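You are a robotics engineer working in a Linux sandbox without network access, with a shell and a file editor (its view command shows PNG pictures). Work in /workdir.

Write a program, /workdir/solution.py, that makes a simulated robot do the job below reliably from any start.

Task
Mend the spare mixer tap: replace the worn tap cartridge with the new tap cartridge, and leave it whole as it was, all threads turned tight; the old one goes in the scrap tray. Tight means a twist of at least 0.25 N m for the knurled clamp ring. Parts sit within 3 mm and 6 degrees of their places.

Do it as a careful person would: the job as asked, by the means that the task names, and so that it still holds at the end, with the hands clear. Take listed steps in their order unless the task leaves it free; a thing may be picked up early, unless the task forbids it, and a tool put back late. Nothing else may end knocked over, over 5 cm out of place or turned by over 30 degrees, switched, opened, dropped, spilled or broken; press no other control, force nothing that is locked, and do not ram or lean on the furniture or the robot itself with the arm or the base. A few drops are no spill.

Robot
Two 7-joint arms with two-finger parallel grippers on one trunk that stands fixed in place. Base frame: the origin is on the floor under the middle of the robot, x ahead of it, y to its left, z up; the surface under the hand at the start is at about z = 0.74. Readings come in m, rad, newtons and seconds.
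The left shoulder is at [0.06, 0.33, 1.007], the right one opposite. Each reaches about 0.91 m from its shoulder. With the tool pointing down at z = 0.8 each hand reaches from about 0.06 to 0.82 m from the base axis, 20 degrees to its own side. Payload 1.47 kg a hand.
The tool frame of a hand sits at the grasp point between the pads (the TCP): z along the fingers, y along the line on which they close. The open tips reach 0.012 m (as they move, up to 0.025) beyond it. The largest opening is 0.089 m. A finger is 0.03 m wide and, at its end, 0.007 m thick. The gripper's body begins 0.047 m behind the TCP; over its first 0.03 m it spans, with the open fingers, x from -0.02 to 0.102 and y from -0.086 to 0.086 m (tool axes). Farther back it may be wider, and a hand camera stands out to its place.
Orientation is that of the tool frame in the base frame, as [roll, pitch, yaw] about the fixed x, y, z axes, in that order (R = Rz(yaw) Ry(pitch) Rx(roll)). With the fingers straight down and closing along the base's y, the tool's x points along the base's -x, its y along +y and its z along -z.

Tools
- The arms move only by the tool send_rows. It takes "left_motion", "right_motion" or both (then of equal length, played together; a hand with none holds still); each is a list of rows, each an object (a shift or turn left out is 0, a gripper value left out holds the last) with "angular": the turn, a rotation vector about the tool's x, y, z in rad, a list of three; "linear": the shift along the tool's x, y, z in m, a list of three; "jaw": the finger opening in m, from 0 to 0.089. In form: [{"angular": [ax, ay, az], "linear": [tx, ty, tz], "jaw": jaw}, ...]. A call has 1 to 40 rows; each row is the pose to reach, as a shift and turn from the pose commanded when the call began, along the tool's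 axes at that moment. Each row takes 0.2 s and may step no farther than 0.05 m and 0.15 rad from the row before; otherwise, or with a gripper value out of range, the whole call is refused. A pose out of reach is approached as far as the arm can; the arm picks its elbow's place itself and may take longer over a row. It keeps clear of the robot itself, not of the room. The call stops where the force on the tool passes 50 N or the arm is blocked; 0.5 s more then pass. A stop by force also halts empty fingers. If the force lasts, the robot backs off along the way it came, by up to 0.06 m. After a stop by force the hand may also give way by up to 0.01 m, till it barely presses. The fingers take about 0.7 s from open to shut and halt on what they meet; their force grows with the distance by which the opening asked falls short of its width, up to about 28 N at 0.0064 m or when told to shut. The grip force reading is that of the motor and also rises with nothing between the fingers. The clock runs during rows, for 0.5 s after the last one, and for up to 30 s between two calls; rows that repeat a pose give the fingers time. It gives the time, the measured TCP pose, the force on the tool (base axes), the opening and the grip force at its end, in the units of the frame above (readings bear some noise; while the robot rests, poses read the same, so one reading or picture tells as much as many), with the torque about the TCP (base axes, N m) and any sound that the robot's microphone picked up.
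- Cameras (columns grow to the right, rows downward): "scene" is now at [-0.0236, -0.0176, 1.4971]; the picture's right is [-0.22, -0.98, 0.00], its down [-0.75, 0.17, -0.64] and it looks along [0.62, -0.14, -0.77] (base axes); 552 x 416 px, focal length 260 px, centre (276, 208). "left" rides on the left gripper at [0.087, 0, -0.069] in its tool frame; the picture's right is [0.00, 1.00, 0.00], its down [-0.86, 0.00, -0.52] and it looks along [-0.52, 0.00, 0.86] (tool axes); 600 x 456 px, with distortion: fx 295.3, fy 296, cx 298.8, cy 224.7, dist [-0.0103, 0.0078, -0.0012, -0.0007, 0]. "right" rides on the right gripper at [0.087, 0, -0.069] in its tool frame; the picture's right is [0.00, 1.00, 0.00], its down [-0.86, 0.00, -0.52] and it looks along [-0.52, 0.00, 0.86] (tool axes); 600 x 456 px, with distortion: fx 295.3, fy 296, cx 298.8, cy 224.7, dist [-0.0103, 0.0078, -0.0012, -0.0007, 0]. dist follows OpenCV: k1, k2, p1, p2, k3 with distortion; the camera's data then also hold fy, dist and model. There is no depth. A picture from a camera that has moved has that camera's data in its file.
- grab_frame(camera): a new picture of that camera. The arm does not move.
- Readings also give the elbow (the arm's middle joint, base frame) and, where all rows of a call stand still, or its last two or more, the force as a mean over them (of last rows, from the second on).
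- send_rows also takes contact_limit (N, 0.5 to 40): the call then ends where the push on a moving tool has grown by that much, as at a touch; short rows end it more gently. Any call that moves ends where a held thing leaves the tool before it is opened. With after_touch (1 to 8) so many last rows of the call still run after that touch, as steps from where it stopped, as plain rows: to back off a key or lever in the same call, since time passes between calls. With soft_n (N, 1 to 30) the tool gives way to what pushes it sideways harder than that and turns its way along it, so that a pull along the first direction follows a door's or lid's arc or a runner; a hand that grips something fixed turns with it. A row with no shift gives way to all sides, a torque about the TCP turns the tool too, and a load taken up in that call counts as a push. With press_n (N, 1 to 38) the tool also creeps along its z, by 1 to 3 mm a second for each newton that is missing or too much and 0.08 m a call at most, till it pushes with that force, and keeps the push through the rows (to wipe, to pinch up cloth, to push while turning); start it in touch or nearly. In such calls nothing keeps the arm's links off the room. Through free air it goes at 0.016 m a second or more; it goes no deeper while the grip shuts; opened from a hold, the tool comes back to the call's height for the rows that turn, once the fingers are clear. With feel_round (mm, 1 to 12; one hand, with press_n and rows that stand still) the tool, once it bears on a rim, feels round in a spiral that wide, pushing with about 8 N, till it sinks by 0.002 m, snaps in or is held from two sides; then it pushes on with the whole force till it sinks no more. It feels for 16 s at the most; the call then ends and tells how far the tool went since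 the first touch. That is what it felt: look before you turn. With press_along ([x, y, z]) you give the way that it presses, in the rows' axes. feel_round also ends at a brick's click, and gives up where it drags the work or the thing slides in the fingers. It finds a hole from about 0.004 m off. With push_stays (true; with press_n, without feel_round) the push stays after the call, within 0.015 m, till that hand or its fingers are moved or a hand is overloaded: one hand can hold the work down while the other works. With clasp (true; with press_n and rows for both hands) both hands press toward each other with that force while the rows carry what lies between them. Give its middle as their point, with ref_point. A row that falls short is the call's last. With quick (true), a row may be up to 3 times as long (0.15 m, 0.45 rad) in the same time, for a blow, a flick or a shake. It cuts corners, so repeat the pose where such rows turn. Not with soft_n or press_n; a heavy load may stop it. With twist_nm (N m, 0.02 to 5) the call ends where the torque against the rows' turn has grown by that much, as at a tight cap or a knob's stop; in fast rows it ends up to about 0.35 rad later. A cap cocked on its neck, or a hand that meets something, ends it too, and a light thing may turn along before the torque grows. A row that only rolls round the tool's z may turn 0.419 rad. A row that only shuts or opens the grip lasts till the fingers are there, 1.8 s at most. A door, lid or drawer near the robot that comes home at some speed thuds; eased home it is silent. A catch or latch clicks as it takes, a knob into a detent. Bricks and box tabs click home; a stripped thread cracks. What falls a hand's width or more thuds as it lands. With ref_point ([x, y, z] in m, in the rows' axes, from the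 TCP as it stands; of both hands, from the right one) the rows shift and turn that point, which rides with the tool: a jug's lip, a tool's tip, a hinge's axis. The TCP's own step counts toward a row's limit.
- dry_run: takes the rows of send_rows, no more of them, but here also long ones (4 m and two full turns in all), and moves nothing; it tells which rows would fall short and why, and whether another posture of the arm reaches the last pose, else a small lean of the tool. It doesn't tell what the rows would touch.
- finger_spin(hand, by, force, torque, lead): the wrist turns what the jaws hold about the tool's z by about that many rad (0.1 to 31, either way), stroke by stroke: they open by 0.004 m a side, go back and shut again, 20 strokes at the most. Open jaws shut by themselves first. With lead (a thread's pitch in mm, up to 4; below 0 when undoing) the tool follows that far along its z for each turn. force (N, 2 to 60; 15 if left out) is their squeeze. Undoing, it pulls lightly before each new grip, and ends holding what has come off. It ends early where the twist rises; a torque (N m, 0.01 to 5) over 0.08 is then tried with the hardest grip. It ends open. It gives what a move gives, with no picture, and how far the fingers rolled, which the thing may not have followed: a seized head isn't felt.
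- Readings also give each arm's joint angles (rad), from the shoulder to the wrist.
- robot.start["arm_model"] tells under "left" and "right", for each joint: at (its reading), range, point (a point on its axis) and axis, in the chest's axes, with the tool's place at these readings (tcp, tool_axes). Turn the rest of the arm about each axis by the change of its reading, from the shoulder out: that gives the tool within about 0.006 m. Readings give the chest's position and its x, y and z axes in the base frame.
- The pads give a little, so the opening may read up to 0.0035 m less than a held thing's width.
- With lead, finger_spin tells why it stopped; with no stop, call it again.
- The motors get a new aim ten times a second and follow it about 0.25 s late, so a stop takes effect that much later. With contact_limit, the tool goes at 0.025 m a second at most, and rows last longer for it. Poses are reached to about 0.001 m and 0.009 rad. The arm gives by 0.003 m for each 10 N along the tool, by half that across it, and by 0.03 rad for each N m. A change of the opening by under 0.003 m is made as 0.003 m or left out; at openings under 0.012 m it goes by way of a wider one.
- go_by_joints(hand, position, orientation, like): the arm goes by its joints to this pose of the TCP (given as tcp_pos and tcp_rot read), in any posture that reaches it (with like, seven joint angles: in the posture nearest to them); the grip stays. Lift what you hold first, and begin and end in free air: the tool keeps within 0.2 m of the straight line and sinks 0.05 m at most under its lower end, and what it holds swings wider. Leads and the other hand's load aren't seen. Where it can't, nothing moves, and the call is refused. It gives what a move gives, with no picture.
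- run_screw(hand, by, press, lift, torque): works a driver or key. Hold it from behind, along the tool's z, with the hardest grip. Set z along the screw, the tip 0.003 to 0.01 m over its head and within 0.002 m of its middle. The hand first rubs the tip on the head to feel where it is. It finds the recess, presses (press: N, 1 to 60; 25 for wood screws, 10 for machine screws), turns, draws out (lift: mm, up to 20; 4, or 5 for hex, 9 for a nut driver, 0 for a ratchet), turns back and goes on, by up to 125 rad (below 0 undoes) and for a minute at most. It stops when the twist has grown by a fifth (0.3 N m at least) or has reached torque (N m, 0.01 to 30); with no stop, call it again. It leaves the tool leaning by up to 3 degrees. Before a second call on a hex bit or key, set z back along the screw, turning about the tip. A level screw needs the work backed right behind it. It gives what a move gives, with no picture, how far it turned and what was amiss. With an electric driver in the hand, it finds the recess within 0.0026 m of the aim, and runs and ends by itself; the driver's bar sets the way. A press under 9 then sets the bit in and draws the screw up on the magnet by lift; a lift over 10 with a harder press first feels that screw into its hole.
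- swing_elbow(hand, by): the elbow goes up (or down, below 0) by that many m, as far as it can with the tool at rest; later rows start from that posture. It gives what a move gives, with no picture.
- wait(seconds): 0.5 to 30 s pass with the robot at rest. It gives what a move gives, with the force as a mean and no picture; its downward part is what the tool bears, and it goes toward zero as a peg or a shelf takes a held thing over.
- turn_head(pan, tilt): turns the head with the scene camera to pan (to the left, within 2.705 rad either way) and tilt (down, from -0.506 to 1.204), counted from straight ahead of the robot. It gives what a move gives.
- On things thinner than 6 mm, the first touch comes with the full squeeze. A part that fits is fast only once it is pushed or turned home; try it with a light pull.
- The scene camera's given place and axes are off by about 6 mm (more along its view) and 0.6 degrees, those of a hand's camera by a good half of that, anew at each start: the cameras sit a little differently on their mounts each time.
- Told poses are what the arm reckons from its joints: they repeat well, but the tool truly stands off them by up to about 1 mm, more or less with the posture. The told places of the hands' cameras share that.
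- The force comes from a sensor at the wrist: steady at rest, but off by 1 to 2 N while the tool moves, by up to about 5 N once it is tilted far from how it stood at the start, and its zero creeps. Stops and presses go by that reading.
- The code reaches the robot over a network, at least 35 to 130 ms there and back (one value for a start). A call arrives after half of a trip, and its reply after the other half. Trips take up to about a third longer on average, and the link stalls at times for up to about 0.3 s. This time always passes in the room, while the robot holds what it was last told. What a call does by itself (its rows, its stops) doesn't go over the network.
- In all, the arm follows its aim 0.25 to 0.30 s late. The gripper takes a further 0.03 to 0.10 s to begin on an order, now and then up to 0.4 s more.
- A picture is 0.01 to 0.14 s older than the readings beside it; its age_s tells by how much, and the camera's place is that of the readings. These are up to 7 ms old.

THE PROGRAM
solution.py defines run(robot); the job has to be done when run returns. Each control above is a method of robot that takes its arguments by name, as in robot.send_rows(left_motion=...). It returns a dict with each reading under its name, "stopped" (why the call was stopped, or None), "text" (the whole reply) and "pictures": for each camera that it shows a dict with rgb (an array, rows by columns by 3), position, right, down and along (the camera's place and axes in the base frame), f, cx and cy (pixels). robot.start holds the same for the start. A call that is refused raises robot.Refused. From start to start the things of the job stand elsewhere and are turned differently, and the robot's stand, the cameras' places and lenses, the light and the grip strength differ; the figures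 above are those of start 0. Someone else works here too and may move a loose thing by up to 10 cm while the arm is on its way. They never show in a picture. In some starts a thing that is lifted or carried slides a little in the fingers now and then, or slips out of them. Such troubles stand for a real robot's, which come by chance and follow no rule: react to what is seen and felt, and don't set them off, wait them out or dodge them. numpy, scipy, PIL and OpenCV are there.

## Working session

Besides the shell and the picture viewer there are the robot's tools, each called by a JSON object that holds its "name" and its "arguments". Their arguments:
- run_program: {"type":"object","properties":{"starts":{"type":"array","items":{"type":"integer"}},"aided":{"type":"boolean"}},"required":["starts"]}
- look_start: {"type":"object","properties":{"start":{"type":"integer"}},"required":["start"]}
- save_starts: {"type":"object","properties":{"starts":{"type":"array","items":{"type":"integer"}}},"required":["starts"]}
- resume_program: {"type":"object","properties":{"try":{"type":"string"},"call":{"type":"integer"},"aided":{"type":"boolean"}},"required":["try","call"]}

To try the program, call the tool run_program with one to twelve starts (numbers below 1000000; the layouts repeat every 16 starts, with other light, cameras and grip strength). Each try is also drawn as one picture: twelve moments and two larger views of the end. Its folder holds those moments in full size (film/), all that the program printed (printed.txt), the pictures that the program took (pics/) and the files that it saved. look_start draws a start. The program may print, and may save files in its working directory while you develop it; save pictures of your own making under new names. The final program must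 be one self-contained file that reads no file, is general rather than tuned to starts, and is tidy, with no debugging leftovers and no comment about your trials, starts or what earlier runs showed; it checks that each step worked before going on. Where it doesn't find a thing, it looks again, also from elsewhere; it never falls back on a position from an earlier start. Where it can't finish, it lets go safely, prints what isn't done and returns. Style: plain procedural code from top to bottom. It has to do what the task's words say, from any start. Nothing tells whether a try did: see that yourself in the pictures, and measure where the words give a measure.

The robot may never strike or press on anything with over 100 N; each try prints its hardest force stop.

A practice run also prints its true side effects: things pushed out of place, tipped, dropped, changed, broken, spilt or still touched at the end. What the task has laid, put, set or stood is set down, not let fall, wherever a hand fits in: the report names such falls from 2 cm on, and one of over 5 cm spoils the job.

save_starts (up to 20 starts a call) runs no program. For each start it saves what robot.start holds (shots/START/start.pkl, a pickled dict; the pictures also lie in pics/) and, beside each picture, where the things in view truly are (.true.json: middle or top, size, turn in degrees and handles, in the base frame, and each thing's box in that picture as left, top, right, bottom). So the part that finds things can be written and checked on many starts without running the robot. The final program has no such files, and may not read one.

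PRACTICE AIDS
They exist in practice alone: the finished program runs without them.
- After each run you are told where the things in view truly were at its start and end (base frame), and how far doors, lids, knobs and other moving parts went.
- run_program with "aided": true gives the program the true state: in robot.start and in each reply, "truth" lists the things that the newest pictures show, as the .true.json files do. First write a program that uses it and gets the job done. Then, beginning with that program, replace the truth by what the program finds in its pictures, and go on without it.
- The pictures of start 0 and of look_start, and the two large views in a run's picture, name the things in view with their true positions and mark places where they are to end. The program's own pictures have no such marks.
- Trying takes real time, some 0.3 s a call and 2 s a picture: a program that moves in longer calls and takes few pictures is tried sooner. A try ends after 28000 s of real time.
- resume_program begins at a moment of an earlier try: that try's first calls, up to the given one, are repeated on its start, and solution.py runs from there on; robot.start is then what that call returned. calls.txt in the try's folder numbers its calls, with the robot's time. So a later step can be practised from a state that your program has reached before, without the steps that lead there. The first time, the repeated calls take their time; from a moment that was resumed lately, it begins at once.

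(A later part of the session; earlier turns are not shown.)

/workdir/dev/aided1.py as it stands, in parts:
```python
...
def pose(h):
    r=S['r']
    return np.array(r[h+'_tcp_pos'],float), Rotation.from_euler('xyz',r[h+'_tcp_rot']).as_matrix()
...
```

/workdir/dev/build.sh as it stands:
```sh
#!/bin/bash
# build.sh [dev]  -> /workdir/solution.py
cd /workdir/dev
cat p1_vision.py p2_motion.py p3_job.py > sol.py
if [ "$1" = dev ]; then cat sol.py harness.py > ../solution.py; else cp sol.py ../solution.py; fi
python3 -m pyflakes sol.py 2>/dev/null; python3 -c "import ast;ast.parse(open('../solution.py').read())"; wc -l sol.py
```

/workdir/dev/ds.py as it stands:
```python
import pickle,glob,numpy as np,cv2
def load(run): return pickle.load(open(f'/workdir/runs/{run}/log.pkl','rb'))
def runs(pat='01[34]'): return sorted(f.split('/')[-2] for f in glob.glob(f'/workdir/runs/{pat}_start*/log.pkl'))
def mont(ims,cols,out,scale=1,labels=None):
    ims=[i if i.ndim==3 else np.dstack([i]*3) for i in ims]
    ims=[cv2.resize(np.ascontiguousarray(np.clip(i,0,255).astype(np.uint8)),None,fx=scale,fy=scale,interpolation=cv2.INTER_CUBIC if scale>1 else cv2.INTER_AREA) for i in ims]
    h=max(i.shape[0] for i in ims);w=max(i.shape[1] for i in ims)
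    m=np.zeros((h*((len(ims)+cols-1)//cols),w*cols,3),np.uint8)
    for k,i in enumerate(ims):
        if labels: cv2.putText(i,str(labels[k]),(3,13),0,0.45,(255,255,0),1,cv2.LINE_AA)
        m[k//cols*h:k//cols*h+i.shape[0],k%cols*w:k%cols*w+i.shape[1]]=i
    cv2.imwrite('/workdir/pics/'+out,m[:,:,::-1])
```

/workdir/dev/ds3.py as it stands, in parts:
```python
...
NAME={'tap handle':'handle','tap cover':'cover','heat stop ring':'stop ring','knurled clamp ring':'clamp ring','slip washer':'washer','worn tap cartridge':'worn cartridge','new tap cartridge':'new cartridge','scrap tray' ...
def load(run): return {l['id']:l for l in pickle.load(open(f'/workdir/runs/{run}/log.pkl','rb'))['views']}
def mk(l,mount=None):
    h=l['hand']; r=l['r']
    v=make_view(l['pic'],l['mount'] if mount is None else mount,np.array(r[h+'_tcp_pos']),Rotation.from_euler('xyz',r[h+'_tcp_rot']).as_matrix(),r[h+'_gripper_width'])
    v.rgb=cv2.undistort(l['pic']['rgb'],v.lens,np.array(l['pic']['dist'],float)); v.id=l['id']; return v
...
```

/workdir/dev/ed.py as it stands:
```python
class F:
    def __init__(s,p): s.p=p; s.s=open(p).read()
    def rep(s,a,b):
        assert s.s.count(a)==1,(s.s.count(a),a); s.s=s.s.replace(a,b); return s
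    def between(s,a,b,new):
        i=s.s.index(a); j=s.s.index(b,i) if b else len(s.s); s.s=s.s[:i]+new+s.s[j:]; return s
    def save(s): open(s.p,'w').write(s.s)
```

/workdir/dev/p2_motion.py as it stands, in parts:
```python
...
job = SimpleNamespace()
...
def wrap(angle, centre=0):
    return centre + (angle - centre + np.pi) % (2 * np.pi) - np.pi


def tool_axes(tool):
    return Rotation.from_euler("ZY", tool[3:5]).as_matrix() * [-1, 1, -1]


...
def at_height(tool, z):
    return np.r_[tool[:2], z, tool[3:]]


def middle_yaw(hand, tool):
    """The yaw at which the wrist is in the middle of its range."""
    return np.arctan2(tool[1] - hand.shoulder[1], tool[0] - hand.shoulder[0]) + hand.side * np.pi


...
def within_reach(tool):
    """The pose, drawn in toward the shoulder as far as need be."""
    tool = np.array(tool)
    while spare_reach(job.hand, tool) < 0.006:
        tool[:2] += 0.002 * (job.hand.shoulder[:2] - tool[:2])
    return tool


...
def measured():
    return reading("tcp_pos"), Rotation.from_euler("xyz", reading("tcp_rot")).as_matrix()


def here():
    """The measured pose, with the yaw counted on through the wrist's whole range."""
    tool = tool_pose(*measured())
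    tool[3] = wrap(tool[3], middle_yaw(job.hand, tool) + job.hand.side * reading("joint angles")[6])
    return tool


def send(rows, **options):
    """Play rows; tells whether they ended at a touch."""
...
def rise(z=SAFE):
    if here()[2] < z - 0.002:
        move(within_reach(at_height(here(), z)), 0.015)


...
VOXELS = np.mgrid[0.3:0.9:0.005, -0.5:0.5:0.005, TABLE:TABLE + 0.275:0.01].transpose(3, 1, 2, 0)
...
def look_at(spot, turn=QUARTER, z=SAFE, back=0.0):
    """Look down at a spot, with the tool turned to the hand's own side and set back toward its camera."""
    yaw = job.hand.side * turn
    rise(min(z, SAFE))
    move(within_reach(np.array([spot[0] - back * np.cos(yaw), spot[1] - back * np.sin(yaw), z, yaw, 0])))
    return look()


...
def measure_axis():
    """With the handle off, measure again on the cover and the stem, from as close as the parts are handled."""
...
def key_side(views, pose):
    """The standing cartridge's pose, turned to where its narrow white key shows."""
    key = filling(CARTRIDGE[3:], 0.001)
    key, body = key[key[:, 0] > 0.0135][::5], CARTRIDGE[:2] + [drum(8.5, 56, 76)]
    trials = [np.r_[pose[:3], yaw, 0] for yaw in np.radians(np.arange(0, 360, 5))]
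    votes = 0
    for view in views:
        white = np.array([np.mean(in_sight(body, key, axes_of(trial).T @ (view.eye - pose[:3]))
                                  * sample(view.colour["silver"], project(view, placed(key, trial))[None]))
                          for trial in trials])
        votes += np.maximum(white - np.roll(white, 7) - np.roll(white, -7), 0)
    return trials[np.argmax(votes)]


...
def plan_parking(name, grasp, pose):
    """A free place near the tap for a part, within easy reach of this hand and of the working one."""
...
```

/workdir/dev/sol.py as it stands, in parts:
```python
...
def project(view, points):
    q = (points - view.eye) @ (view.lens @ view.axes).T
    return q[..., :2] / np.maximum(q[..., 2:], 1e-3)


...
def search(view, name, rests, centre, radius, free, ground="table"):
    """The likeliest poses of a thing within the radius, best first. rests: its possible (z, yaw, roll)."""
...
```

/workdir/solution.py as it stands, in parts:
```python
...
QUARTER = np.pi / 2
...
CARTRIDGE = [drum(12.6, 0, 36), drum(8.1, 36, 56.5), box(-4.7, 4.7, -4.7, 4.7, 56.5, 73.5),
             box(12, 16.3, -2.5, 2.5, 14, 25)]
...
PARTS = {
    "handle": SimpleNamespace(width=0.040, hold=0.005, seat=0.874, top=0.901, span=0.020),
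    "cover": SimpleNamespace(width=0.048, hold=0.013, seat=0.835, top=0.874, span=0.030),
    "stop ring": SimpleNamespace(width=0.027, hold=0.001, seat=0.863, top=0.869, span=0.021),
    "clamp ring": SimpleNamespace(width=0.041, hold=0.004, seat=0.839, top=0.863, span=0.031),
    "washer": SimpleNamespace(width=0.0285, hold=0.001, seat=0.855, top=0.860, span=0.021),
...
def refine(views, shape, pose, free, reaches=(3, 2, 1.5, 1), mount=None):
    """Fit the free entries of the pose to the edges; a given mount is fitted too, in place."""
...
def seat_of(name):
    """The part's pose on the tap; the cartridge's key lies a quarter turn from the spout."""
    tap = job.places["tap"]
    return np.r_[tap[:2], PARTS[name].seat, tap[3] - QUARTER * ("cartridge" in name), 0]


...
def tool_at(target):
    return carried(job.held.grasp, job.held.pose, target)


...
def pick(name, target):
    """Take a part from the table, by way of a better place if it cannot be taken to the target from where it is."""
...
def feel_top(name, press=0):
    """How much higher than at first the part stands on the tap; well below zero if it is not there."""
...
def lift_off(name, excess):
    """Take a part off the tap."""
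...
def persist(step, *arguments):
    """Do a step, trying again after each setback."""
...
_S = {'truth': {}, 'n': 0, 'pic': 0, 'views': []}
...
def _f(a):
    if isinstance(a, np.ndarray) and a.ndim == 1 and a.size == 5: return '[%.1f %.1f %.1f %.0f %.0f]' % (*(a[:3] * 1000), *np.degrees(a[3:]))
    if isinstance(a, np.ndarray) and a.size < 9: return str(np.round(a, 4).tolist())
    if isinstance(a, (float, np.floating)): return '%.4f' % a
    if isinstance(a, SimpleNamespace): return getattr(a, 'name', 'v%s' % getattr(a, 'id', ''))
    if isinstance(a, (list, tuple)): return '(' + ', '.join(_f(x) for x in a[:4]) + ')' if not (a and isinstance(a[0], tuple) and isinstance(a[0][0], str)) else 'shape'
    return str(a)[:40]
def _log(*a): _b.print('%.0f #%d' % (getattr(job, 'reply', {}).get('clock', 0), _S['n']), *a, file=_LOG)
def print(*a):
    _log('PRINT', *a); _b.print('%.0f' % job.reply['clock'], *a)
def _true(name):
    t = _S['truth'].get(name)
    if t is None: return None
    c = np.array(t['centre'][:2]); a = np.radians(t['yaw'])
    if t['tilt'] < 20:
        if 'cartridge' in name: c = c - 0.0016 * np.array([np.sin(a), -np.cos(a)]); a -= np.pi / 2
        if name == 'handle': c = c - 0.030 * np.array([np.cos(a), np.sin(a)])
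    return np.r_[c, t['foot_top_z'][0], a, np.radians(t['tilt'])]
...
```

View /workdir/runs/016_start29/film.png

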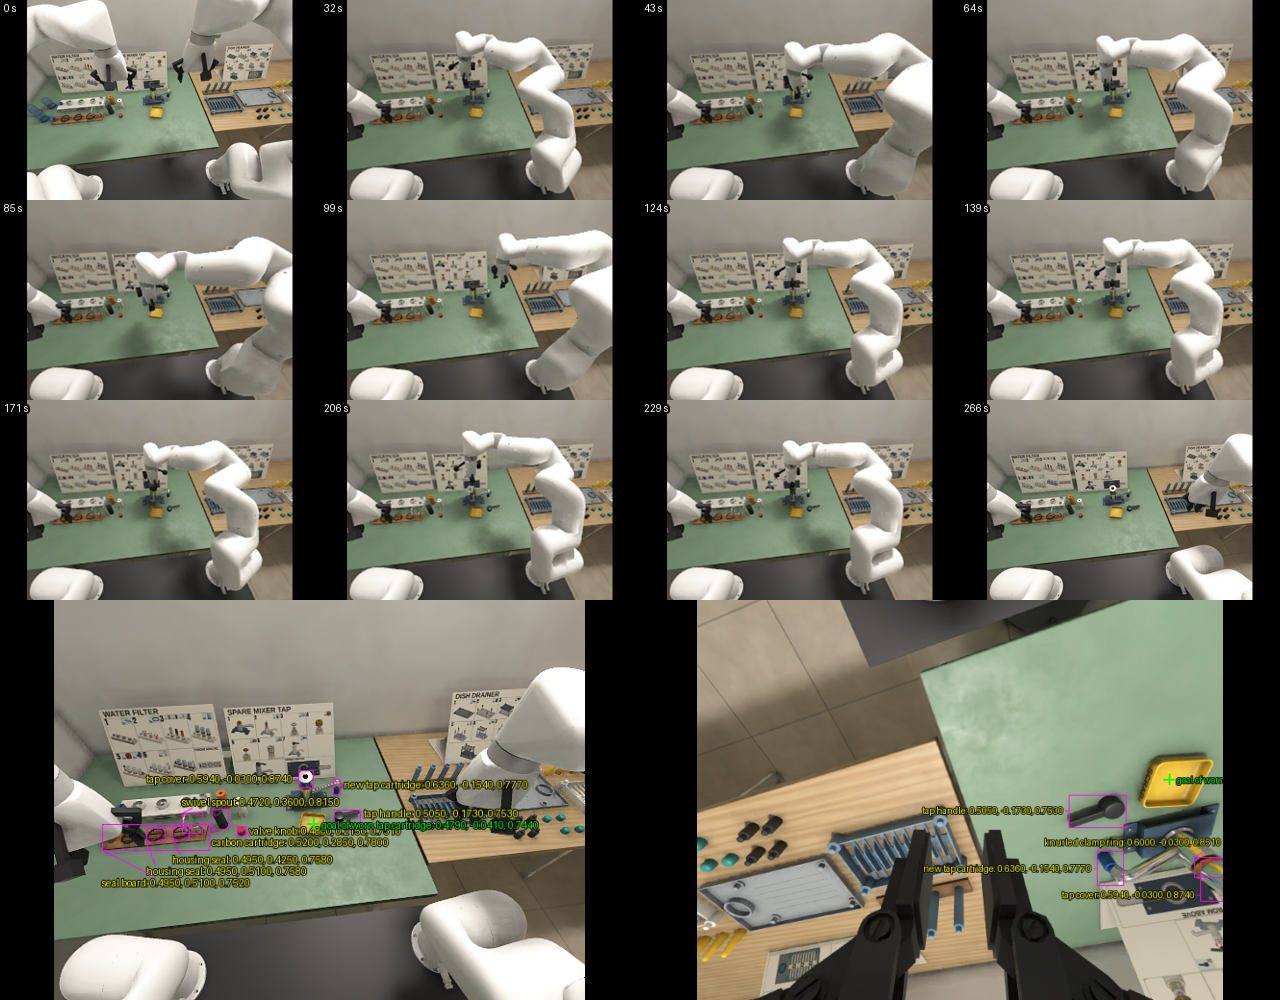

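```bash
cd /workdir/dev; cat > e1.py <<'E'
from ed import F
F('p2_motion.py').rep('''    return trials[np.argmax(votes)]
''','''    votes = sum(np.roll(votes, shift) * (4 - abs(shift)) for shift in range(-3, 4))
    return refine(views, CARTRIDGE, trials[np.argmax(votes)], [0, 1, 3], (1.5, 1, 1))
''').save()
E
python3 e1.py; ./build.sh dev
cat > hook_data.py <<'E'

# ---- practice only: let each part fall on its way and photograph it
_rng = np.random.default_rng()
def _drop(target):
    name = job.held.name
    z = tool_at(at_height(target, 0.868 if "cartridge" in name else 0.908))[2]
    rise(z)
    goal = within_reach(at_height(tool_at(target), z)); start, (position, axes) = here(), measured()
    goal[3] = wrap(goal[3], middle_yaw(job.hand, goal))
    count = int(max(np.linalg.norm(goal[:3] - start[:3]) / 0.02, np.linalg.norm(goal[3:] - start[3:]) / 0.125)) + 1
    f = _rng.uniform(0.3, 0.9) if name != 'new cartridge' else _rng.uniform(0.2, 0.7); k = int(f * count) + 1
    rows = [{"linear": (axes.T @ (tool[:3] - position)).tolist(), "angular": Rotation.from_matrix(axes.T @ tool_axes(tool)).as_rotvec().tolist(), **({'jaw': PARTS[name].width + 0.014} if i >= k else {})} for i, tool in enumerate(np.linspace(start, goal, count + 1)[1:40])]
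    job.held = None
    send(rows); job.reply = job.robot.wait(seconds=3)
    at = start + (goal - start) * k / count
    look_at(at, QUARTER); t = _true(name); look_at(at, 3 * QUARTER); t = _true(name) if t is None else t
    if t is not None:
        look_at(t, 3 * QUARTER); look_at(t, QUARTER)
    _log('DROP', name, 'from tap %.0f' % (1000 * np.linalg.norm(at[:2] - job.places['tap'][:2])), 'lands', _f(t), 'away %.0f' % (1000 * np.linalg.norm(t[:2] - at[:2]) if t is not None else -1), 'views', _S['pic'])
def _job(robot):
    job.robot, job.reply, job.places, job.first_felt, job.held = robot, robot.start, {}, {}, None
    job.free = np.zeros(VOXELS.shape[:-1], bool)
    chest, chest_axes = np.array(robot.start["chest position"]), np.array(robot.start["chest axes"])
    job.hands = [SimpleNamespace(name=name, side=side, mount=np.zeros(6), shoulder=chest + robot.start["arm_model"][name]["point"][0] @ chest_axes) for name, side in (("left", 1), ("right", -1))]
    job.hand = job.hands[0]
    persist(survey); persist(measure_tap); persist(locate, "tray"); persist(locate, "new cartridge")
    for name in ("handle", "cover", "stop ring", "clamp ring", "washer", "worn cartridge"):
        lift_off(name, feel_top(name))
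        _drop(plan_parking(name, job.held.grasp, job.held.pose) if name != 'worn cartridge' else np.r_[job.places['tray'][:3], job.held.pose[3], 0])
        if name == 'handle': measure_axis()
    pick('new cartridge', seat_of('new cartridge')); _drop(seat_of('new cartridge'))
_run = _job
E
cat hook_data.py >> ../solution.py; python3 -c "
import pickle;v=pickle.load(open('/workdir/runs/016_start29/log.pkl','rb'))['views'];print([t for t in v[-1]['truth'] if 'handle' in t['name']])"
```

```text
954 sol.py
[{'name': 'tap handle', 'centre': [0.505, -0.173, 0.753], 'size': [0.1, 0.04, 0.026], 'yaw': -82.0, 'tilt': 0, 'foot_top_z': [0.74, 0.766]}]
```

{"name": "run_program", "arguments": {"starts": [0,1,2,3,4,6,8,10], "aided": true}}

```text
start 0: the program ran to its end; ended at 568 s after 272 calls; force stops 0; side effects: none; picture: runs/017_start0/film.png
truly, at the start (base frame, m): new tap cartridge middle [0.48, 0.002, 0.777], turned 27.0 degrees; tap handle middle [0.65, -0.06, 0.887], turned -90.0 degrees; tap cover middle [0.65, -0.03, 0.854], turned -90.0 degrees; tap scrap top [0.545, -0.205, 0.744], turned -90.0 degrees; scrap tray middle [0.545, -0.205, 0.751], turned -90.0 degrees; valve knob middle [0.53, 0.215, 0.751], turned -90.0 degrees; swivel spout middle [0.522, 0.36, 0.815], turned -90.0 degrees
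truly, at the end (base frame, m): new tap cartridge middle [0.424, -0.025, 0.752], turned -82.0 degrees; slip washer middle [0.591, 0.003, 0.747], turned -103.0 degrees; heat stop ring middle [0.586, 0.018, 0.743], turned -85.0 degrees; tap handle middle [0.536, 0.107, 0.753], turned 41.0 degrees; knurled clamp ring middle [0.569, 0.039, 0.756], turned 135.0 degrees; tap cover middle [0.426, 0.016, 0.759], turned 174.0 degrees; worn tap cartridge middle [0.483, -0.108, 0.752], turned -90.0 degrees; tap scrap top [0.545, -0.205, 0.744], turned -90.0 degrees; scrap tray middle [0.545, -0.205, 0.751], turned -90.0 degrees; tap leaflet middle [0.871, -0.017, 0.873], turned -77.0 degrees; swivel spout middle [0.522, 0.36, 0.815], turned -90.0 degrees; housing seal middle [0.545, 0.425, 0.758], turned -90.0 degrees; carbon cartridge middle [0.57, 0.285, 0.78], turned -90.0 degrees; plate tier middle [0.54, -0.558, 0.761], turned -90.0 degrees

  File "solution.py", line 1026, in run
    try: _run(_Proxy(robot))
         ~~~~^^^^^^^^^^^^^^^
  File "solution.py", line 1059, in _job
    pick('new cartridge', seat_of('new cartridge')); _drop(seat_of('new cartridge'))
    ~~~~^^^^^^^^^^^^^^^^^^^^^^^^^^^^^^^^^^^^^^^^^^^
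  File "solution.py", line 752, in pick
    locate(name)
    ~~~~~~^^^^^^
  File "solution.py", line 1000, in w
    try: out = fn(*a, **k)
               ~~^^^^^^^^^
  File "solution.py", line 603, in locate
    raise Setback(f"the {name} is nowhere to be seen")
<run_path>.Setback: the new cartridge is nowhere to be seen

start 1: the program ran to its end; ended at 499 s after 240 calls; force stops 0; side effects: tap worn was dropped, not set down; picture: runs/017_start1/film.png
truly, at the start (base frame, m): new tap cartridge middle [0.582, 0.121, 0.777], turned -150.0 degrees; tap handle middle [0.7, 0.09, 0.887], turned -90.0 degrees; tap cover middle [0.7, 0.12, 0.854], turned -90.0 degrees; tap scrap top [0.574, 0.224, 0.744], turned 78.0 degrees
truly, at the end (base frame, m): new tap cartridge middle [0.478, 0.1, 0.752], turned 95.0 degrees; slip washer middle [0.667, -0.027, 0.742], turned 167.0 degrees; heat stop ring middle [0.54, 0.142, 0.743], turned 169.0 degrees; tap handle middle [0.588, 0.017, 0.753], turned -84.0 degrees; knurled clamp ring middle [0.621, 0.089, 0.752], turned 102.0 degrees; tap cover middle [0.592, -0.018, 0.769], turned -113.0 degrees; worn tap cartridge middle [0.559, 0.249, 0.762], turned -129.0 degrees; tap scrap top [0.574, 0.225, 0.744], turned 79.0 degrees; scrap tray middle [0.574, 0.225, 0.751], turned 79.0 degrees; valve knob middle [0.58, 0.365, 0.751], turned -90.0 degrees; sediment cartridge middle [0.665, 0.365, 0.78], turned -90.0 degrees; carbon cartridge middle [0.62, 0.435, 0.78], turned -90.0 degrees; mineral cartridge middle [0.71, 0.435, 0.78], turned -90.0 degrees

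start 2: the program ran to its end; ended at 179 s after 100 calls; force stops 0; side effects: tap cover on the floor; picture: runs/017_start2/film.png
truly, at the start (base frame, m): new tap cartridge middle [0.467, 0.174, 0.777], turned 94.0 degrees; tap handle middle [0.65, 0.09, 0.887], turned -90.0 degrees; tap cover middle [0.65, 0.12, 0.854], turned -90.0 degrees; tap scrap top [0.555, 0.075, 0.744], turned 8.0 degrees; scrap tray middle [0.555, 0.075, 0.751], turned 8.0 degrees
truly, at the end (base frame, m): new tap cartridge middle [0.45, 0.166, 0.777], turned 66.0 degrees; tap handle middle [0.706, 0.022, 0.753], turned 92.0 degrees; knurled clamp ring middle [0.65, 0.12, 0.851], turned -90.0 degrees; tap scrap top [0.555, 0.075, 0.744], turned 8.0 degrees; valve knob middle [0.53, 0.365, 0.751], turned -90.0 degrees; plate tier middle [0.54, -0.408, 0.761], turned -90.0 degrees; swivel spout middle [0.522, 0.51, 0.815], turned -90.0 degrees
_drop
    look_at(t, 3 * QUARTER); look_at(t, QUARTER)
                             ~~~~~~~^^^^^^^^^^^^
  File "solution.py", line 497, in look_at
    move(within_reach(np.array([spot[0] - back * np.cos(yaw), spot[1] - back * np.sin(yaw), z, yaw, 0])))
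    ~~~~^^^^^^^^^^^^^^^^^^^^^^^^^^^^^^^^^^^^^^^^^^^^^^^^^^^^^^^^^^^^^^^^^^^^^^^^^^^^^^^^^^^^^^^^^^^^^^^^^
  File "solution.py", line 1017, in move
    out = _move(goal, *a, **k); d = here() - goal; d[3] = wrap(d[3])
  File "solution.py", line 441, in move
    raise Setback("the arm cannot get there")
<run_path>.Setback: the arm cannot get there

start 3: the program ran to its end; ended at 487 s after 244 calls; force stops 0; side effects: tap worn was dropped, not set down; picture: runs/017_start3/film.png
truly, at the start (base frame, m): new tap cartridge middle [0.371, 0.125, 0.777], turned 147.0 degrees; tap handle middle [0.6, 0.04, 0.887], turned -90.0 degrees; tap cover middle [0.6, 0.07, 0.854], turned -90.0 degrees; tap scrap top [0.495, -0.105, 0.744], turned -90.0 degrees; scrap tray middle [0.495, -0.105, 0.751], turned -90.0 degrees; valve knob middle [0.48, 0.315, 0.751], turned -90.0 degrees; sediment cartridge middle [0.565, 0.315, 0.78], turned -90.0 degrees; carbon cartridge middle [0.52, 0.385, 0.78], turned -90.0 degrees; swivel spout middle [0.472, 0.46, 0.815], turned -90.0 degrees
truly, at the end (base frame, m): new tap cartridge middle [0.397, 0.285, 0.754], turned -78.0 degrees; slip washer middle [0.542, 0.042, 0.759], turned -118.0 degrees; heat stop ring middle [0.548, 0.026, 0.743], turned -87.0 degrees; tap handle middle [0.699, 0.137, 0.753], turned 78.0 degrees; knurled clamp ring middle [0.534, 0.065, 0.752], turned 162.0 degrees; tap cover middle [0.379, 0.075, 0.759], turned -109.0 degrees; worn tap cartridge middle [0.555, -0.06, 0.752], turned -9.0 degrees; tap scrap top [0.495, -0.107, 0.744], turned -92.0 degrees; valve knob middle [0.48, 0.315, 0.751], turned -90.0 degrees; carbon cartridge middle [0.52, 0.385, 0.78], turned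 -90.0 degrees; swivel spout middle [0.472, 0.46, 0.815], turned -90.0 degrees; sediment cartridge middle [0.565, 0.315, 0.78], turned -90.0 degrees; mineral cartridge middle [0.61, 0.385, 0.78], turned -90.0 degrees; housing seal middle [0.495, 0.525, 0.758], turned -90.0 degrees; housing seal middle [0.495, 0.61, 0.758], turned -90.0 degrees; seal board middle [0.495, 0.61, 0.752], turned -90.0 degrees

start 4: the program ran to its end; ended at 492 s after 241 calls; force stops 0; side effects: tap worn was dropped, not set down; picture: runs/017_start4/film.png
truly, at the start (base frame, m): new tap cartridge middle [0.372, 0.021, 0.777], turned -44.0 degrees; tap handle middle [0.6, -0.11, 0.887], turned -90.0 degrees; tap cover middle [0.6, -0.08, 0.854], turned -90.0 degrees; tap scrap top [0.496, -0.042, 0.744], turned -54.0 degrees; swivel spout middle [0.472, 0.31, 0.815], turned -90.0 degrees; carbon cartridge middle [0.52, 0.235, 0.78], turned -90.0 degrees; valve knob middle [0.48, 0.165, 0.751], turned -90.0 degrees; sediment cartridge middle [0.565, 0.165, 0.78], turned -90.0 degrees; scrap tray middle [0.496, -0.042, 0.751], turned -54.0 degrees; mineral cartridge middle [0.61, 0.235, 0.78], turned -90.0 degrees; housing seal middle [0.495, 0.375, 0.758], turned -90.0 degrees
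truly, at the end (base frame, m): new tap cartridge middle [0.567, 0.159, 0.754], turned 133.0 degrees; slip washer middle [0.488, -0.149, 0.742], turned -96.0 degrees; heat stop ring middle [0.397, -0.143, 0.743], turned -92.0 degrees; tap handle middle [0.546, -0.039, 0.767], turned 79.0 degrees; knurled clamp ring middle [0.536, -0.162, 0.764], turned -46.0 degrees; tap cover middle [0.499, -0.193, 0.759], turned -92.0 degrees; worn tap cartridge middle [0.42, 0.057, 0.752], turned -141.0 degrees; tap scrap top [0.487, -0.025, 0.744], turned -48.0 degrees; sediment cartridge middle [0.55, 0.186, 0.78], turned -94.0 degrees; carbon cartridge middle [0.52, 0.235, 0.78], turned -90.0 degrees; mineral cartridge middle [0.61, 0.235, 0.78], turned -90.0 degrees; valve knob middle [0.48, 0.165, 0.751], turned -90.0 degrees; swivel spout middle [0.472, 0.31, 0.815], turned -90.0 degrees; scrap tray middle [0.487, -0.025, 0.751], turned -48.0 degrees; housing seal middle [0.495, 0.375, 0.758], turned -90.0 degrees; housing seal middle [0.495, 0.46, 0.758], turned -90.0 degrees

start 6: the program ran to its end; ended at 498 s after 245 calls; force stops 0; side effects: tap worn was dropped, not set down; picture: runs/017_start6/film.png
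truly, at the start (base frame, m): new tap cartridge middle [0.415, -0.058, 0.777], turned 104.0 degrees; tap handle middle [0.6, 0.04, 0.887], turned -90.0 degrees; tap cover middle [0.6, 0.07, 0.854], turned -90.0 degrees; tap scrap top [0.495, -0.105, 0.744], turned -90.0 degrees; sediment cartridge middle [0.565, 0.315, 0.78], turned -90.0 degrees; valve knob middle [0.48, 0.315, 0.751], turned -90.0 degrees; carbon cartridge middle [0.52, 0.385, 0.78], turned -90.0 degrees; scrap tray middle [0.495, -0.105, 0.751], turned -90.0 degrees; swivel spout middle [0.472, 0.46, 0.815], turned -90.0 degrees; mineral cartridge middle [0.61, 0.385, 0.78], turned -90.0 degrees
truly, at the end (base frame, m): new tap cartridge middle [0.478, 0.044, 0.752], turned -125.0 degrees; slip washer middle [0.537, 0.021, 0.742], turned -164.0 degrees; heat stop ring middle [0.488, -0.008, 0.743], turned 103.0 degrees; tap handle middle [0.446, -0.008, 0.753], turned -54.0 degrees; knurled clamp ring middle [0.516, 0.074, 0.752], turned 167.0 degrees; tap cover middle [0.498, 0.289, 0.764], turned 79.0 degrees; worn tap cartridge middle [0.597, -0.069, 0.752], turned 125.0 degrees; tap scrap top [0.495, -0.105, 0.744], turned -90.0 degrees; scrap tray middle [0.495, -0.105, 0.751], turned -90.0 degrees; sediment cartridge middle [0.565, 0.315, 0.78], turned -90.0 degrees; valve knob middle [0.478, 0.329, 0.751], turned -85.0 degrees; tap leaflet middle [0.818, 0.149, 0.873], turned -95.0 degrees; carbon cartridge middle [0.52, 0.385, 0.78], turned -90.0 degrees; mineral cartridge middle [0.61, 0.385, 0.78], turned -90.0 degrees; plate tier middle [0.49, -0.458, 0.761], turned -90.0 degrees; swivel spout middle [0.472, 0.46, 0.815], turned -90.0 degrees

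start 8: the program ran to its end; ended at 493 s after 241 calls; force stops 0; side effects: tap worn was dropped, not set down; picture: runs/017_start8/film.png
truly, at the start (base frame, m): new tap cartridge middle [0.402, 0.035, 0.777], turned -103.0 degrees; tap handle middle [0.6, -0.11, 0.887], turned -90.0 degrees; tap cover middle [0.6, -0.08, 0.854], turned -90.0 degrees; tap scrap top [0.467, -0.068, 0.744], turned -53.0 degrees; swivel spout middle [0.472, 0.31, 0.815], turned -90.0 degrees; valve knob middle [0.48, 0.165, 0.751], turned -90.0 degrees; carbon cartridge middle [0.52, 0.235, 0.78], turned -90.0 degrees; sediment cartridge middle [0.565, 0.165, 0.78], turned -90.0 degrees; scrap tray middle [0.467, -0.068, 0.751], turned -53.0 degrees; mineral cartridge middle [0.61, 0.235, 0.78], turned -90.0 degrees; housing seal middle [0.495, 0.375, 0.758], turned -90.0 degrees
truly, at the end (base frame, m): new tap cartridge middle [0.356, -0.035, 0.752], turned -72.0 degrees; slip washer middle [0.524, -0.153, 0.743], turned -84.0 degrees; heat stop ring middle [0.568, -0.197, 0.743], turned -107.0 degrees; tap handle middle [0.373, -0.18, 0.753], turned -127.0 degrees; knurled clamp ring middle [0.481, -0.135, 0.752], turned 154.0 degrees; tap cover middle [0.475, -0.215, 0.759], turned -172.0 degrees; worn tap cartridge middle [0.521, -0.129, 0.752], turned 34.0 degrees; tap scrap top [0.448, -0.036, 0.744], turned -70.0 degrees; scrap tray middle [0.448, -0.036, 0.751], turned -70.0 degrees; valve knob middle [0.48, 0.165, 0.751], turned -90.0 degrees; sediment cartridge middle [0.565, 0.165, 0.78], turned -90.0 degrees; swivel spout middle [0.472, 0.31, 0.815], turned -90.0 degrees; carbon cartridge middle [0.52, 0.235, 0.78], turned -90.0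 degrees; housing seal middle [0.495, 0.375, 0.758], turned -90.0 degrees; housing seal middle [0.495, 0.46, 0.758], turned -90.0 degrees; mineral cartridge middle [0.61, 0.235, 0.78], turned -90.0 degrees

start 10: the program ran to its end; ended at 498 s after 244 calls; force stops 0; side effects: tap worn was dropped, not set down; picture: runs/017_start10/film.png
truly, at the start (base frame, m): new tap cartridge middle [0.595, 0.105, 0.777], turned 148.0 degrees; tap handle middle [0.6, -0.11, 0.887], turned -90.0 degrees; tap cover middle [0.6, -0.08, 0.854], turned -90.0 degrees; tap scrap top [0.495, -0.255, 0.744], turned -90.0 degrees; scrap tray middle [0.495, -0.255, 0.751], turned -90.0 degrees; swivel spout middle [0.472, 0.31, 0.815], turned -90.0 degrees; carbon cartridge middle [0.52, 0.235, 0.78], turned -90.0 degrees; valve knob middle [0.48, 0.165, 0.751], turned -90.0 degrees; sediment cartridge middle [0.565, 0.165, 0.78], turned -90.0 degrees; mineral cartridge middle [0.61, 0.235, 0.78], turned -90.0 degrees
truly, at the end (base frame, m): new tap cartridge middle [0.509, 0.13, 0.754], turned -63.0 degrees; slip washer middle [0.545, -0.101, 0.768], turned -92.0 degrees; heat stop ring middle [0.524, -0.121, 0.768], turned -92.0 degrees; tap handle middle [0.523, -0.136, 0.753], turned -112.0 degrees; knurled clamp ring middle [0.408, 0.059, 0.752], turned -75.0 degrees; tap cover middle [0.354, -0.11, 0.764], turned -85.0 degrees; worn tap cartridge middle [0.354, -0.169, 0.752], turned 129.0 degrees; tap scrap top [0.495, -0.256, 0.744], turned -89.0 degrees; sediment cartridge middle [0.565, 0.165, 0.78], turned -90.0 degrees; carbon cartridge middle [0.52, 0.235, 0.78], turned -90.0 degrees; valve knob middle [0.478, 0.169, 0.751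], turned -93.0 degrees; mineral cartridge middle [0.61, 0.235, 0.78], turned -90.0 degrees; swivel spout middle [0.472, 0.31, 0.815], turned -90.0 degrees; housing seal middle [0.495, 0.375, 0.758], turned -90.0 degrees; housing seal middle [0.495, 0.46, 0.758], turned -90.0 degrees; seal board middle [0.495, 0.46, 0.752], turned -90.0 degrees
```

```bash
cd /workdir; grep -h DROP runs/017_*/log.txt | cut -d' ' -f3- | sort -k2,3 -s; grep -h -A12 "slipped out" runs/01[56]*/log.txt | grep "slipped\|locate" | cut -c1-170
```

```text
DROP clamp ring from tap 119 lands [569.0 39.0 740.0 135 169] away 13 views 31
DROP clamp ring from tap 77 lands [621.0 89.0 740.0 102 180] away 20 views 31
DROP clamp ring from tap 77 lands [408.0 59.0 740.0 -75 0] away 180 views 32
DROP clamp ring from tap 58 lands [534.0 65.0 740.0 162 0] away 9 views 32
DROP clamp ring from tap 96 lands [536.0 -162.0 738.0 -46 48] away 19 views 31
DROP clamp ring from tap 77 lands [516.0 72.0 740.0 165 0] away 7 views 33
DROP clamp ring from tap 109 lands [481.0 -135.0 740.0 154 180] away 50 views 31
DROP cover from tap 55 lands [426.0 16.0 740.0 174 180] away 180 views 23
DROP cover from tap 125 lands [593.0 -21.0 736.0 -120 30] away 62 views 23
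DROP cover from tap 100 lands [354.0 -114.0 738.0 -84 90] away 151 views 24
DROP cover from tap 60 lands [379.0 75.0 740.0 -109 180] away 165 views 24
DROP cover from tap 127 lands [501.0 -188.0 740.0 -91 0] away 20 views 23
DROP cover from tap 40 lands [498.0 289.0 732.0 79 90] away 237 views 25
DROP cover from tap 54 lands [475.0 -215.0 740.0 -172 180] away 129 views 23
DROP handle from tap 99 lands [536.0 107.0 740.0 41 180] away 82 views 15
DROP handle from tap 57 lands [604.6 67.0 740.0 -93 0] away 53 views 15
DROP handle from tap 77 lands [530.8 -105.0 740.0 -111 0] away 27 views 16
DROP handle from tap 132 lands [706.0 22.0 740.0 92 180] away 245 views 15
DROP handle from tap 96 lands [699.0 137.0 740.0 78 180] away 206 views 16
DROP handle from tap 78 lands [549.0 -55.0 733.0 76 122] away 77 views 15
DROP handle from tap 96 lands [463.0 -2.0 740.0 -80 180] away 84 views 17
DROP handle from tap 73 lands [375.0 -179.0 740.0 -131 180] away 181 views 15
DROP new cartridge from tap 52 lands [478.0 100.0 732.0 95 90] away 172 views 47
DROP new cartridge from tap 137 lands [509.0 130.0 735.0 -63 90] away 111 views 48
DROP new cartridge from tap 66 lands [397.0 285.0 735.0 -78 90] away 244 views 48
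DROP new cartridge from tap 57 lands [567.0 159.0 736.0 133 90] away 217 views 47
DROP new cartridge from tap 132 lands [478.0 44.0 732.0 -125 90] away 50 views 49
DROP new cartridge from tap 172 lands [356.0 -35.0 732.0 -72 90] away 105 views 47
DROP stop ring from tap 99 lands [572.0 38.0 740.0 -90 0] away 4 views 27
DROP stop ring from tap 41 lands [636.0 99.0 740.0 -53 180] away 32 views 27
DROP stop ring from tap 74 lands [524.0 -117.0 762.0 -92 9] away 12 views 28
DROP stop ring from tap 73 lands [548.0 26.0 740.0 -87 0] away 19 views 28
DROP stop ring from tap 126 lands [501.0 -154.0 944.0 -90 0] away 1 views 27
DROP stop ring from tap 110 lands [500.0 24.0 944.0 -90 1] away 2 views 29
DROP stop ring from tap 96 lands [507.0 -153.0 740.0 -86 0] away 23 views 27
DROP washer from tap 59 lands [591.0 3.0 738.0 -103 162] away 16 views 35
DROP washer from tap 52 lands [667.0 -27.0 740.0 167 180] away 115 views 35
DROP washer from tap 55 lands [545.0 -101.0 759.0 -92 18] away 5 views 36
DROP washer from tap 55 lands [542.0 42.0 742.0 -118 58] away 9 views 36
DROP washer from tap 108 lands [488.0 -149.0 740.0 -96 180] away 27 views 35
DROP washer from tap 91 lands [537.0 21.0 740.0 -164 180] away 24 views 37
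DROP washer from tap 96 lands [524.0 -153.0 740.0 -84 0] away 8 views 35
DROP worn cartridge from tap 91 lands [483.0 -108.0 732.0 -90 90] away 120 views 39
DROP worn cartridge from tap 127 lands [559.0 249.0 736.0 -129 80] away 65 views 39
DROP worn cartridge from tap 92 lands [354.0 -169.0 732.0 129 90] away 199 views 40
DROP worn cartridge from tap 73 lands [555.0 -60.0 735.0 -9 90] away 67 views 40
DROP worn cartridge from tap 92 lands [422.0 59.0 734.0 -141 90] away 142 views 39
DROP worn cartridge from tap 128 lands [514.0 -11.0 732.0 -164 90] away 33 views 41
DROP worn cartridge from tap 95 lands [521.0 -129.0 733.0 34 90] away 58 views 39
778 #323 PRINT put_on cover: it slipped out of the fingers
800 #337 PRINT put_on cover: it slipped out of the fingers
583 #262 PRINT put_on washer: it slipped out of the fingers
132 #63 PRINT take_off handle: it slipped out of the fingers
202 #103 PRINT take_off cover: it slipped out of the fingers
190 #95 PRINT take_off stop ring: it slipped out of the fingers
```

```bash
cd /workdir; grep -l "left the tool" runs/0*/calls.txt runs/0*/printed.txt runs/0*/log.txt 2>/dev/null | tr '\n' ' '; echo; for f in $(grep -l "slipped out" runs/01[56]*/log.txt); do echo $f; grep -v "search \|touch_down" $f | grep -B3 -A14 "slipped out" | grep "slipped\|locate\|left the\|feel_top\|heard" | cut -c1-150; done; ls runs/014_start17; head -5 runs/014_start17/calls.txt
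```

```text
runs/013_start2/printed.txt runs/014_start10/log.txt runs/014_start17/log.txt runs/014_start22/log.txt runs/015_start32/log.txt runs/016_start23/log.txt runs/016_start27/log.txt runs/016_start29/log.txt runs/016_start33/log.txt runs/017_start2/log.txt runs/017_start3/log.txt 
runs/015_start32/log.txt
774 #322    >> heard: snap
777 #323    >> stopped in row 3 (right hand): the held thing left the tool; the commanded pose is now the measured one
778 #323 PRINT put_on cover: it slipped out of the fingers
789 #330  feel_top cover -> -0.0004  
799 #337    >> stopped in row 3 (right hand): the held thing left the tool; the commanded pose is now the measured one
800 #337 PRINT put_on cover: it slipped out of the fingers
810 #344  feel_top cover -> -0.0002  
822 #351  feel_top cover 28 -> -0.0004  
runs/016_start27/log.txt
580 #262    >> stopped in row 8 (left hand): the held thing left the tool; the commanded pose is now the measured one
583 #262 PRINT put_on washer: it slipped out of the fingers
595 #270  feel_top washer -> -0.0049  
606 #278  locate washer -> None [678.7 -17.1 740.0 270 0]ERR [-0.3 -0.1 0.0 37 0] 
613 #281  locate washer -> None [678.7 -17.8 740.0 270 0]ERR [-0.3 -0.8 0.0 37 0] 
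runs/016_start29/log.txt
126 #63    >> stopped in row 24 (right hand): the held thing left the tool; the commanded pose is now the measured one
132 #63 PRINT take_off handle: it slipped out of the fingers
143 #70  feel_top handle -> -0.0103  
155 #78  locate handle -> None [502.4 -142.5 740.0 278 0]ERR [1.6 0.8 0.0 0 0] (2.3s)
201 #103    >> stopped in row 4 (right hand): the held thing left the tool; the commanded pose is now the measured one
202 #103 PRINT take_off cover: it slipped out of the fingers
210 #110  feel_top cover -> 0.0151  
224 #120  feel_top cover -> 0.0180  
runs/016_start33/log.txt
188 #95    >> heard: thud | stopped in row 9 (left hand): the held thing left the tool; the commanded pose is now the measured one
190 #95 PRINT take_off stop ring: it slipped out of the fingers
203 #103  feel_top stop ring -> -0.0059  
206 #106  locate stop ring -> None [528.5 -0.4 740.0 270 0]ERR [-0.5 -0.4 0.0 1 0] 
calls.txt
film
film.png
log.pkl
log.txt
pics
printed.txt
solution.py
1 1.8 s go_by_joints
2 3.3 s go_by_joints
3 3.4 s grab_frame
4 3.5 s grab_frame
5 3.5 s grab_frame
```

```bash
cd /workdir; grep -B2 -A3 "left the tool" runs/013_start2/printed.txt | cut -c1-200 | head -20; for f in runs/014_start10 runs/014_start17 runs/014_start22 runs/016_start23 runs/017_start2 runs/017_start3; do echo == $f; grep -B1 -A2 "left the tool" $f/log.txt | cut -c1-170 | head -9; done; echo; grep -B8 -A1 "left the tool" runs/016_start29/log.txt | cut -c1-170 | head -12; grep -B5 -A1 "left the tool" runs/016_start27/log.txt | cut -c1-170 | head -8
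```

```text
  F [0.3, 0.0, 0.1]
   >> 31.9 heard: thud
   STOP 31.9 stopped in row 2 (left hand): the held thing left the tool; the commanded pose is now the measured one
32 lifted tap handle in hand [146.1 108.6 153.1] yaw 104 tilt 29 w 0.0081 g 3.1
34 at spot tap handle in hand [ 11.9  59.2 184.7] yaw 103 tilt 0 w 0.0 g 20.3
LOST {'name': 'tap handle', 'centre': [0.453, -0.068, 0.753], 'size': [0.1, 0.04, 0.026], 'yaw': -167.0, 'tilt': 0, 'foot_top_z': [0.74, 0.766]}
== runs/014_start10
200 at spot slip washer in hand [ 1.1 -0.9 23. ] yaw 0 tilt 0 w 0.0283 g 28.5
   STOP 203.0 stopped in row 5 (right hand): the held thing left the tool; the commanded pose is now the measured one
203 down slip washer in hand [ 0.3 -9.8 27.3] yaw 0 tilt 0 w 0.0 g 22.1
213 seated worn tap cartridge in hand [ 0.1 -0.4 44.7] yaw 0 tilt 0 w 0.0088 g 28.1
== runs/014_start17
191 lifted slip washer in hand [ 3.  -0.  34.6] yaw -180 tilt 0 w 0.0221 g 0.8
   STOP 192.0 stopped in row 1 (left hand): the held thing left the tool; the commanded pose is now the measured one
192 at spot slip washer in hand [ 3.5 -1.3 35. ] yaw -180 tilt 0 w 0.0172 g 28.1
   STOP 193.3 stopped in row 3 (left hand): the force on the tool passed its limit at 58 N (the readings are from after the stop); the commanded pose is now the mea
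== runs/014_start22
434 gripped tap cover in hand [ 0.2 -0.5 17.6] yaw -180 tilt 0 w 0.0484 g 27.8
   STOP 435.9 stopped in row 7 (left hand): the held thing left the tool; the commanded pose is now the measured one
436 lifted tap cover in hand [1.000e-01 0.000e+00 1.087e+02] yaw -180 tilt 0 w 0.0 g 18.9
438 at tap tap cover in hand [-89.1 109.5 177.8] yaw -180 tilt 0 w 0.0 g 23.2
== runs/016_start23
714 #327    press {'press_n': 28} [0.653, -0.0292, 0.8982] [-7.5, -4.7, 27.8]
718 #328    >> stopped in row 1 (right hand): the held thing left the tool; the commanded pose is now the measured one
720 #329         move [653.0 -29.2 935.0 -90 0]   off [0.0 -0.4 -1.2 0 -0] F [-0.6, 0.2, -0.9] w 0.0297
720 #329  feel_top cover 28 -> -0.0006  
== runs/017_start2
79 #39         move [651.5 122.4 902.9 90 0] 5  off [-0.1 -0.1 0.3 0 -0] F [0.0, -0.3, 0.0] w 0.0536
81 #41    >> stopped in row 12 (left hand): the held thing left the tool; the commanded pose is now the measured one
84 #42         move [651.2 122.0 938.0 90 -0] 15  off [0.2 0.2 -0.5 -0 -0] F [0.2, -0.2, 0.0] w 0.0
84 #42 lift handle [651.5 122.4 874.0 270 0] 15 -> None offset [-0.3 -0.3 29. ] 
== runs/017_start3
81 #41         move [600.0 69.6 902.9 90 0] 5  off [-0.2 0.6 0.4 0 -0] F [-0.4, -0.2, 0.2] w 0.0536
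83 #43    >> stopped in row 10 (left hand): the held thing left the tool; the commanded pose is now the measured one
86 #44         move [599.7 70.4 938.2 90 -0] 15  off [-0.1 -0.4 0.1 -0 -0] F [0.1, 0.1, -0.1] w 0.0
86 #44 lift handle [600.0 69.6 874.0 270 0] 15 -> None offset [ 0.9 -0.3 29.2] 

115 #56   touch_down [600.8 -29.6 926.0 -90 0] -> 0.0001  
116 #57         move [601.1 -29.1 935.0 -90 0]   off [-0.3 -0.3 -0.1 0 0] F [-0.2, 0.0, 0.7] w 0.0196
116 #57  feel_top handle -> 0.0000  
120 #59         move [600.8 -29.6 902.9 -90 0] 5  off [0.1 -0.9 -0.6 0 -0] F [0.0, 0.3, 0.3] w 0.0536
124 #61         move [600.4 -30.4 937.6 -90 -0] 15  off [0.0 0.3 0.7 -0 0] F [-0.2, 0.2, -0.1] w 0.0401
124 #61  lift handle [600.8 -29.6 874.0 270 0] 15 -> None offset [ 0.9  0.4 28.6] 
124 #61  plan_parking handle [600.4 -30.4 902.6 -90 -0] [600.5 -29.6 874.0 270 0] -> [500.0 -149.6 740.0 270 0]  
126 #62         move [499.9 -150.4 936.6 -90 -0]   off [0.6 -0.4 -0.1 -0 0] F [0.0, 0.1, 0.4] w 0.0401
126 #63    >> stopped in row 24 (right hand): the held thing left the tool; the commanded pose is now the measured one
132 #63 PRINT take_off handle: it slipped out of the fingers
--
189 #97         move [600.9 -28.9 935.0 -90 -0]   off [-0.5 -1.0 0.5 0 0] F [0.1, 0.3, 0.6] w 0.0296
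571 #256         move [485.4 -176.5 800.7 450 0] 6  off [0.4 0.1 -0.2 0 -0] F [0.9, -0.4, -0.7] w 0.0428
573 #257         move [485.4 -176.5 765.7 450 0] 4  off [-0.4 -0.2 0.2 0 -0] F [1.0, -0.6, -0.3] w 0.0428
578 #260         move [484.9 -176.7 801.2 90 -0] 10  off [-0.4 0.3 0.0 0 0] F [1.1, -0.3, -0.8] w 0.0283
578 #260  lift washer [485.2 -176.1 740.0 270 0] -> None offset [-0.6 -0.3 26.2] 
580 #261         move [484.5 -176.4 934.2 90 -0]   off [1.0 0.2 -0.1 -0 -0] F [0.9, -0.5, -0.9] w 0.0283
580 #262    >> stopped in row 8 (left hand): the held thing left the tool; the commanded pose is now the measured one
583 #262 PRINT put_on washer: it slipped out of the fingers
--
```

```bash
cd /workdir/dev; cat >> ds3.py <<'E'
def drops(pat='017_*'):
    out=[]
    for d in sorted(glob.glob('/workdir/runs/'+pat)):
        for l in open(d+'/log.txt'):
            m=re.search(r'DROP (.*?) from.*lands \[(.*?)\].*views (\d+)',l)
            if m: out.append((d.split('/')[-1],m[1],np.array(m[2].split(),float),int(m[3])))
    return out
def rawtruth(l,name):
    return next((t for t in l['truth'] if NAME.get(t['name'])==name),None)
def crop(v,point,half=45,size=160):
    c=project(v,np.array(point)[None])[0]; scale=size/half/2
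    im=cv2.warpAffine(v.rgb,np.array([[-scale,0,(c[0]+half)*scale],[0,-scale,(c[1]+half)*scale]],float),(size,size),flags=cv2.INTER_CUBIC)
    return (255*(im/255.)**0.7).astype(np.uint8)
E
cat > t11.py <<'E'
from ds3 import *
ims=[];lab=[];C={}
for run,name,p,k in sorted(drops(),key=lambda d:d[1]):
    if p[2]>800: continue
    L=C.setdefault(run,None) or load(run); C[run]=L
    t=rawtruth(L[k],name) or rawtruth(L[k-1],name)
    if t is None or t['tilt']==0 and 'ring' not in name and name!='washer': continue
    half={'handle':60,'stop ring':25,'washer':25}.get(name,42)
    ims.append(crop(mk(L[k]),t['centre'],half)); lab.append('%s %s %d'%(run[9:],name[:5],t['tilt']))
mont(ims,8,'a.png',1,lab)
E
python3 t11.py
```

```text
(no output)
```

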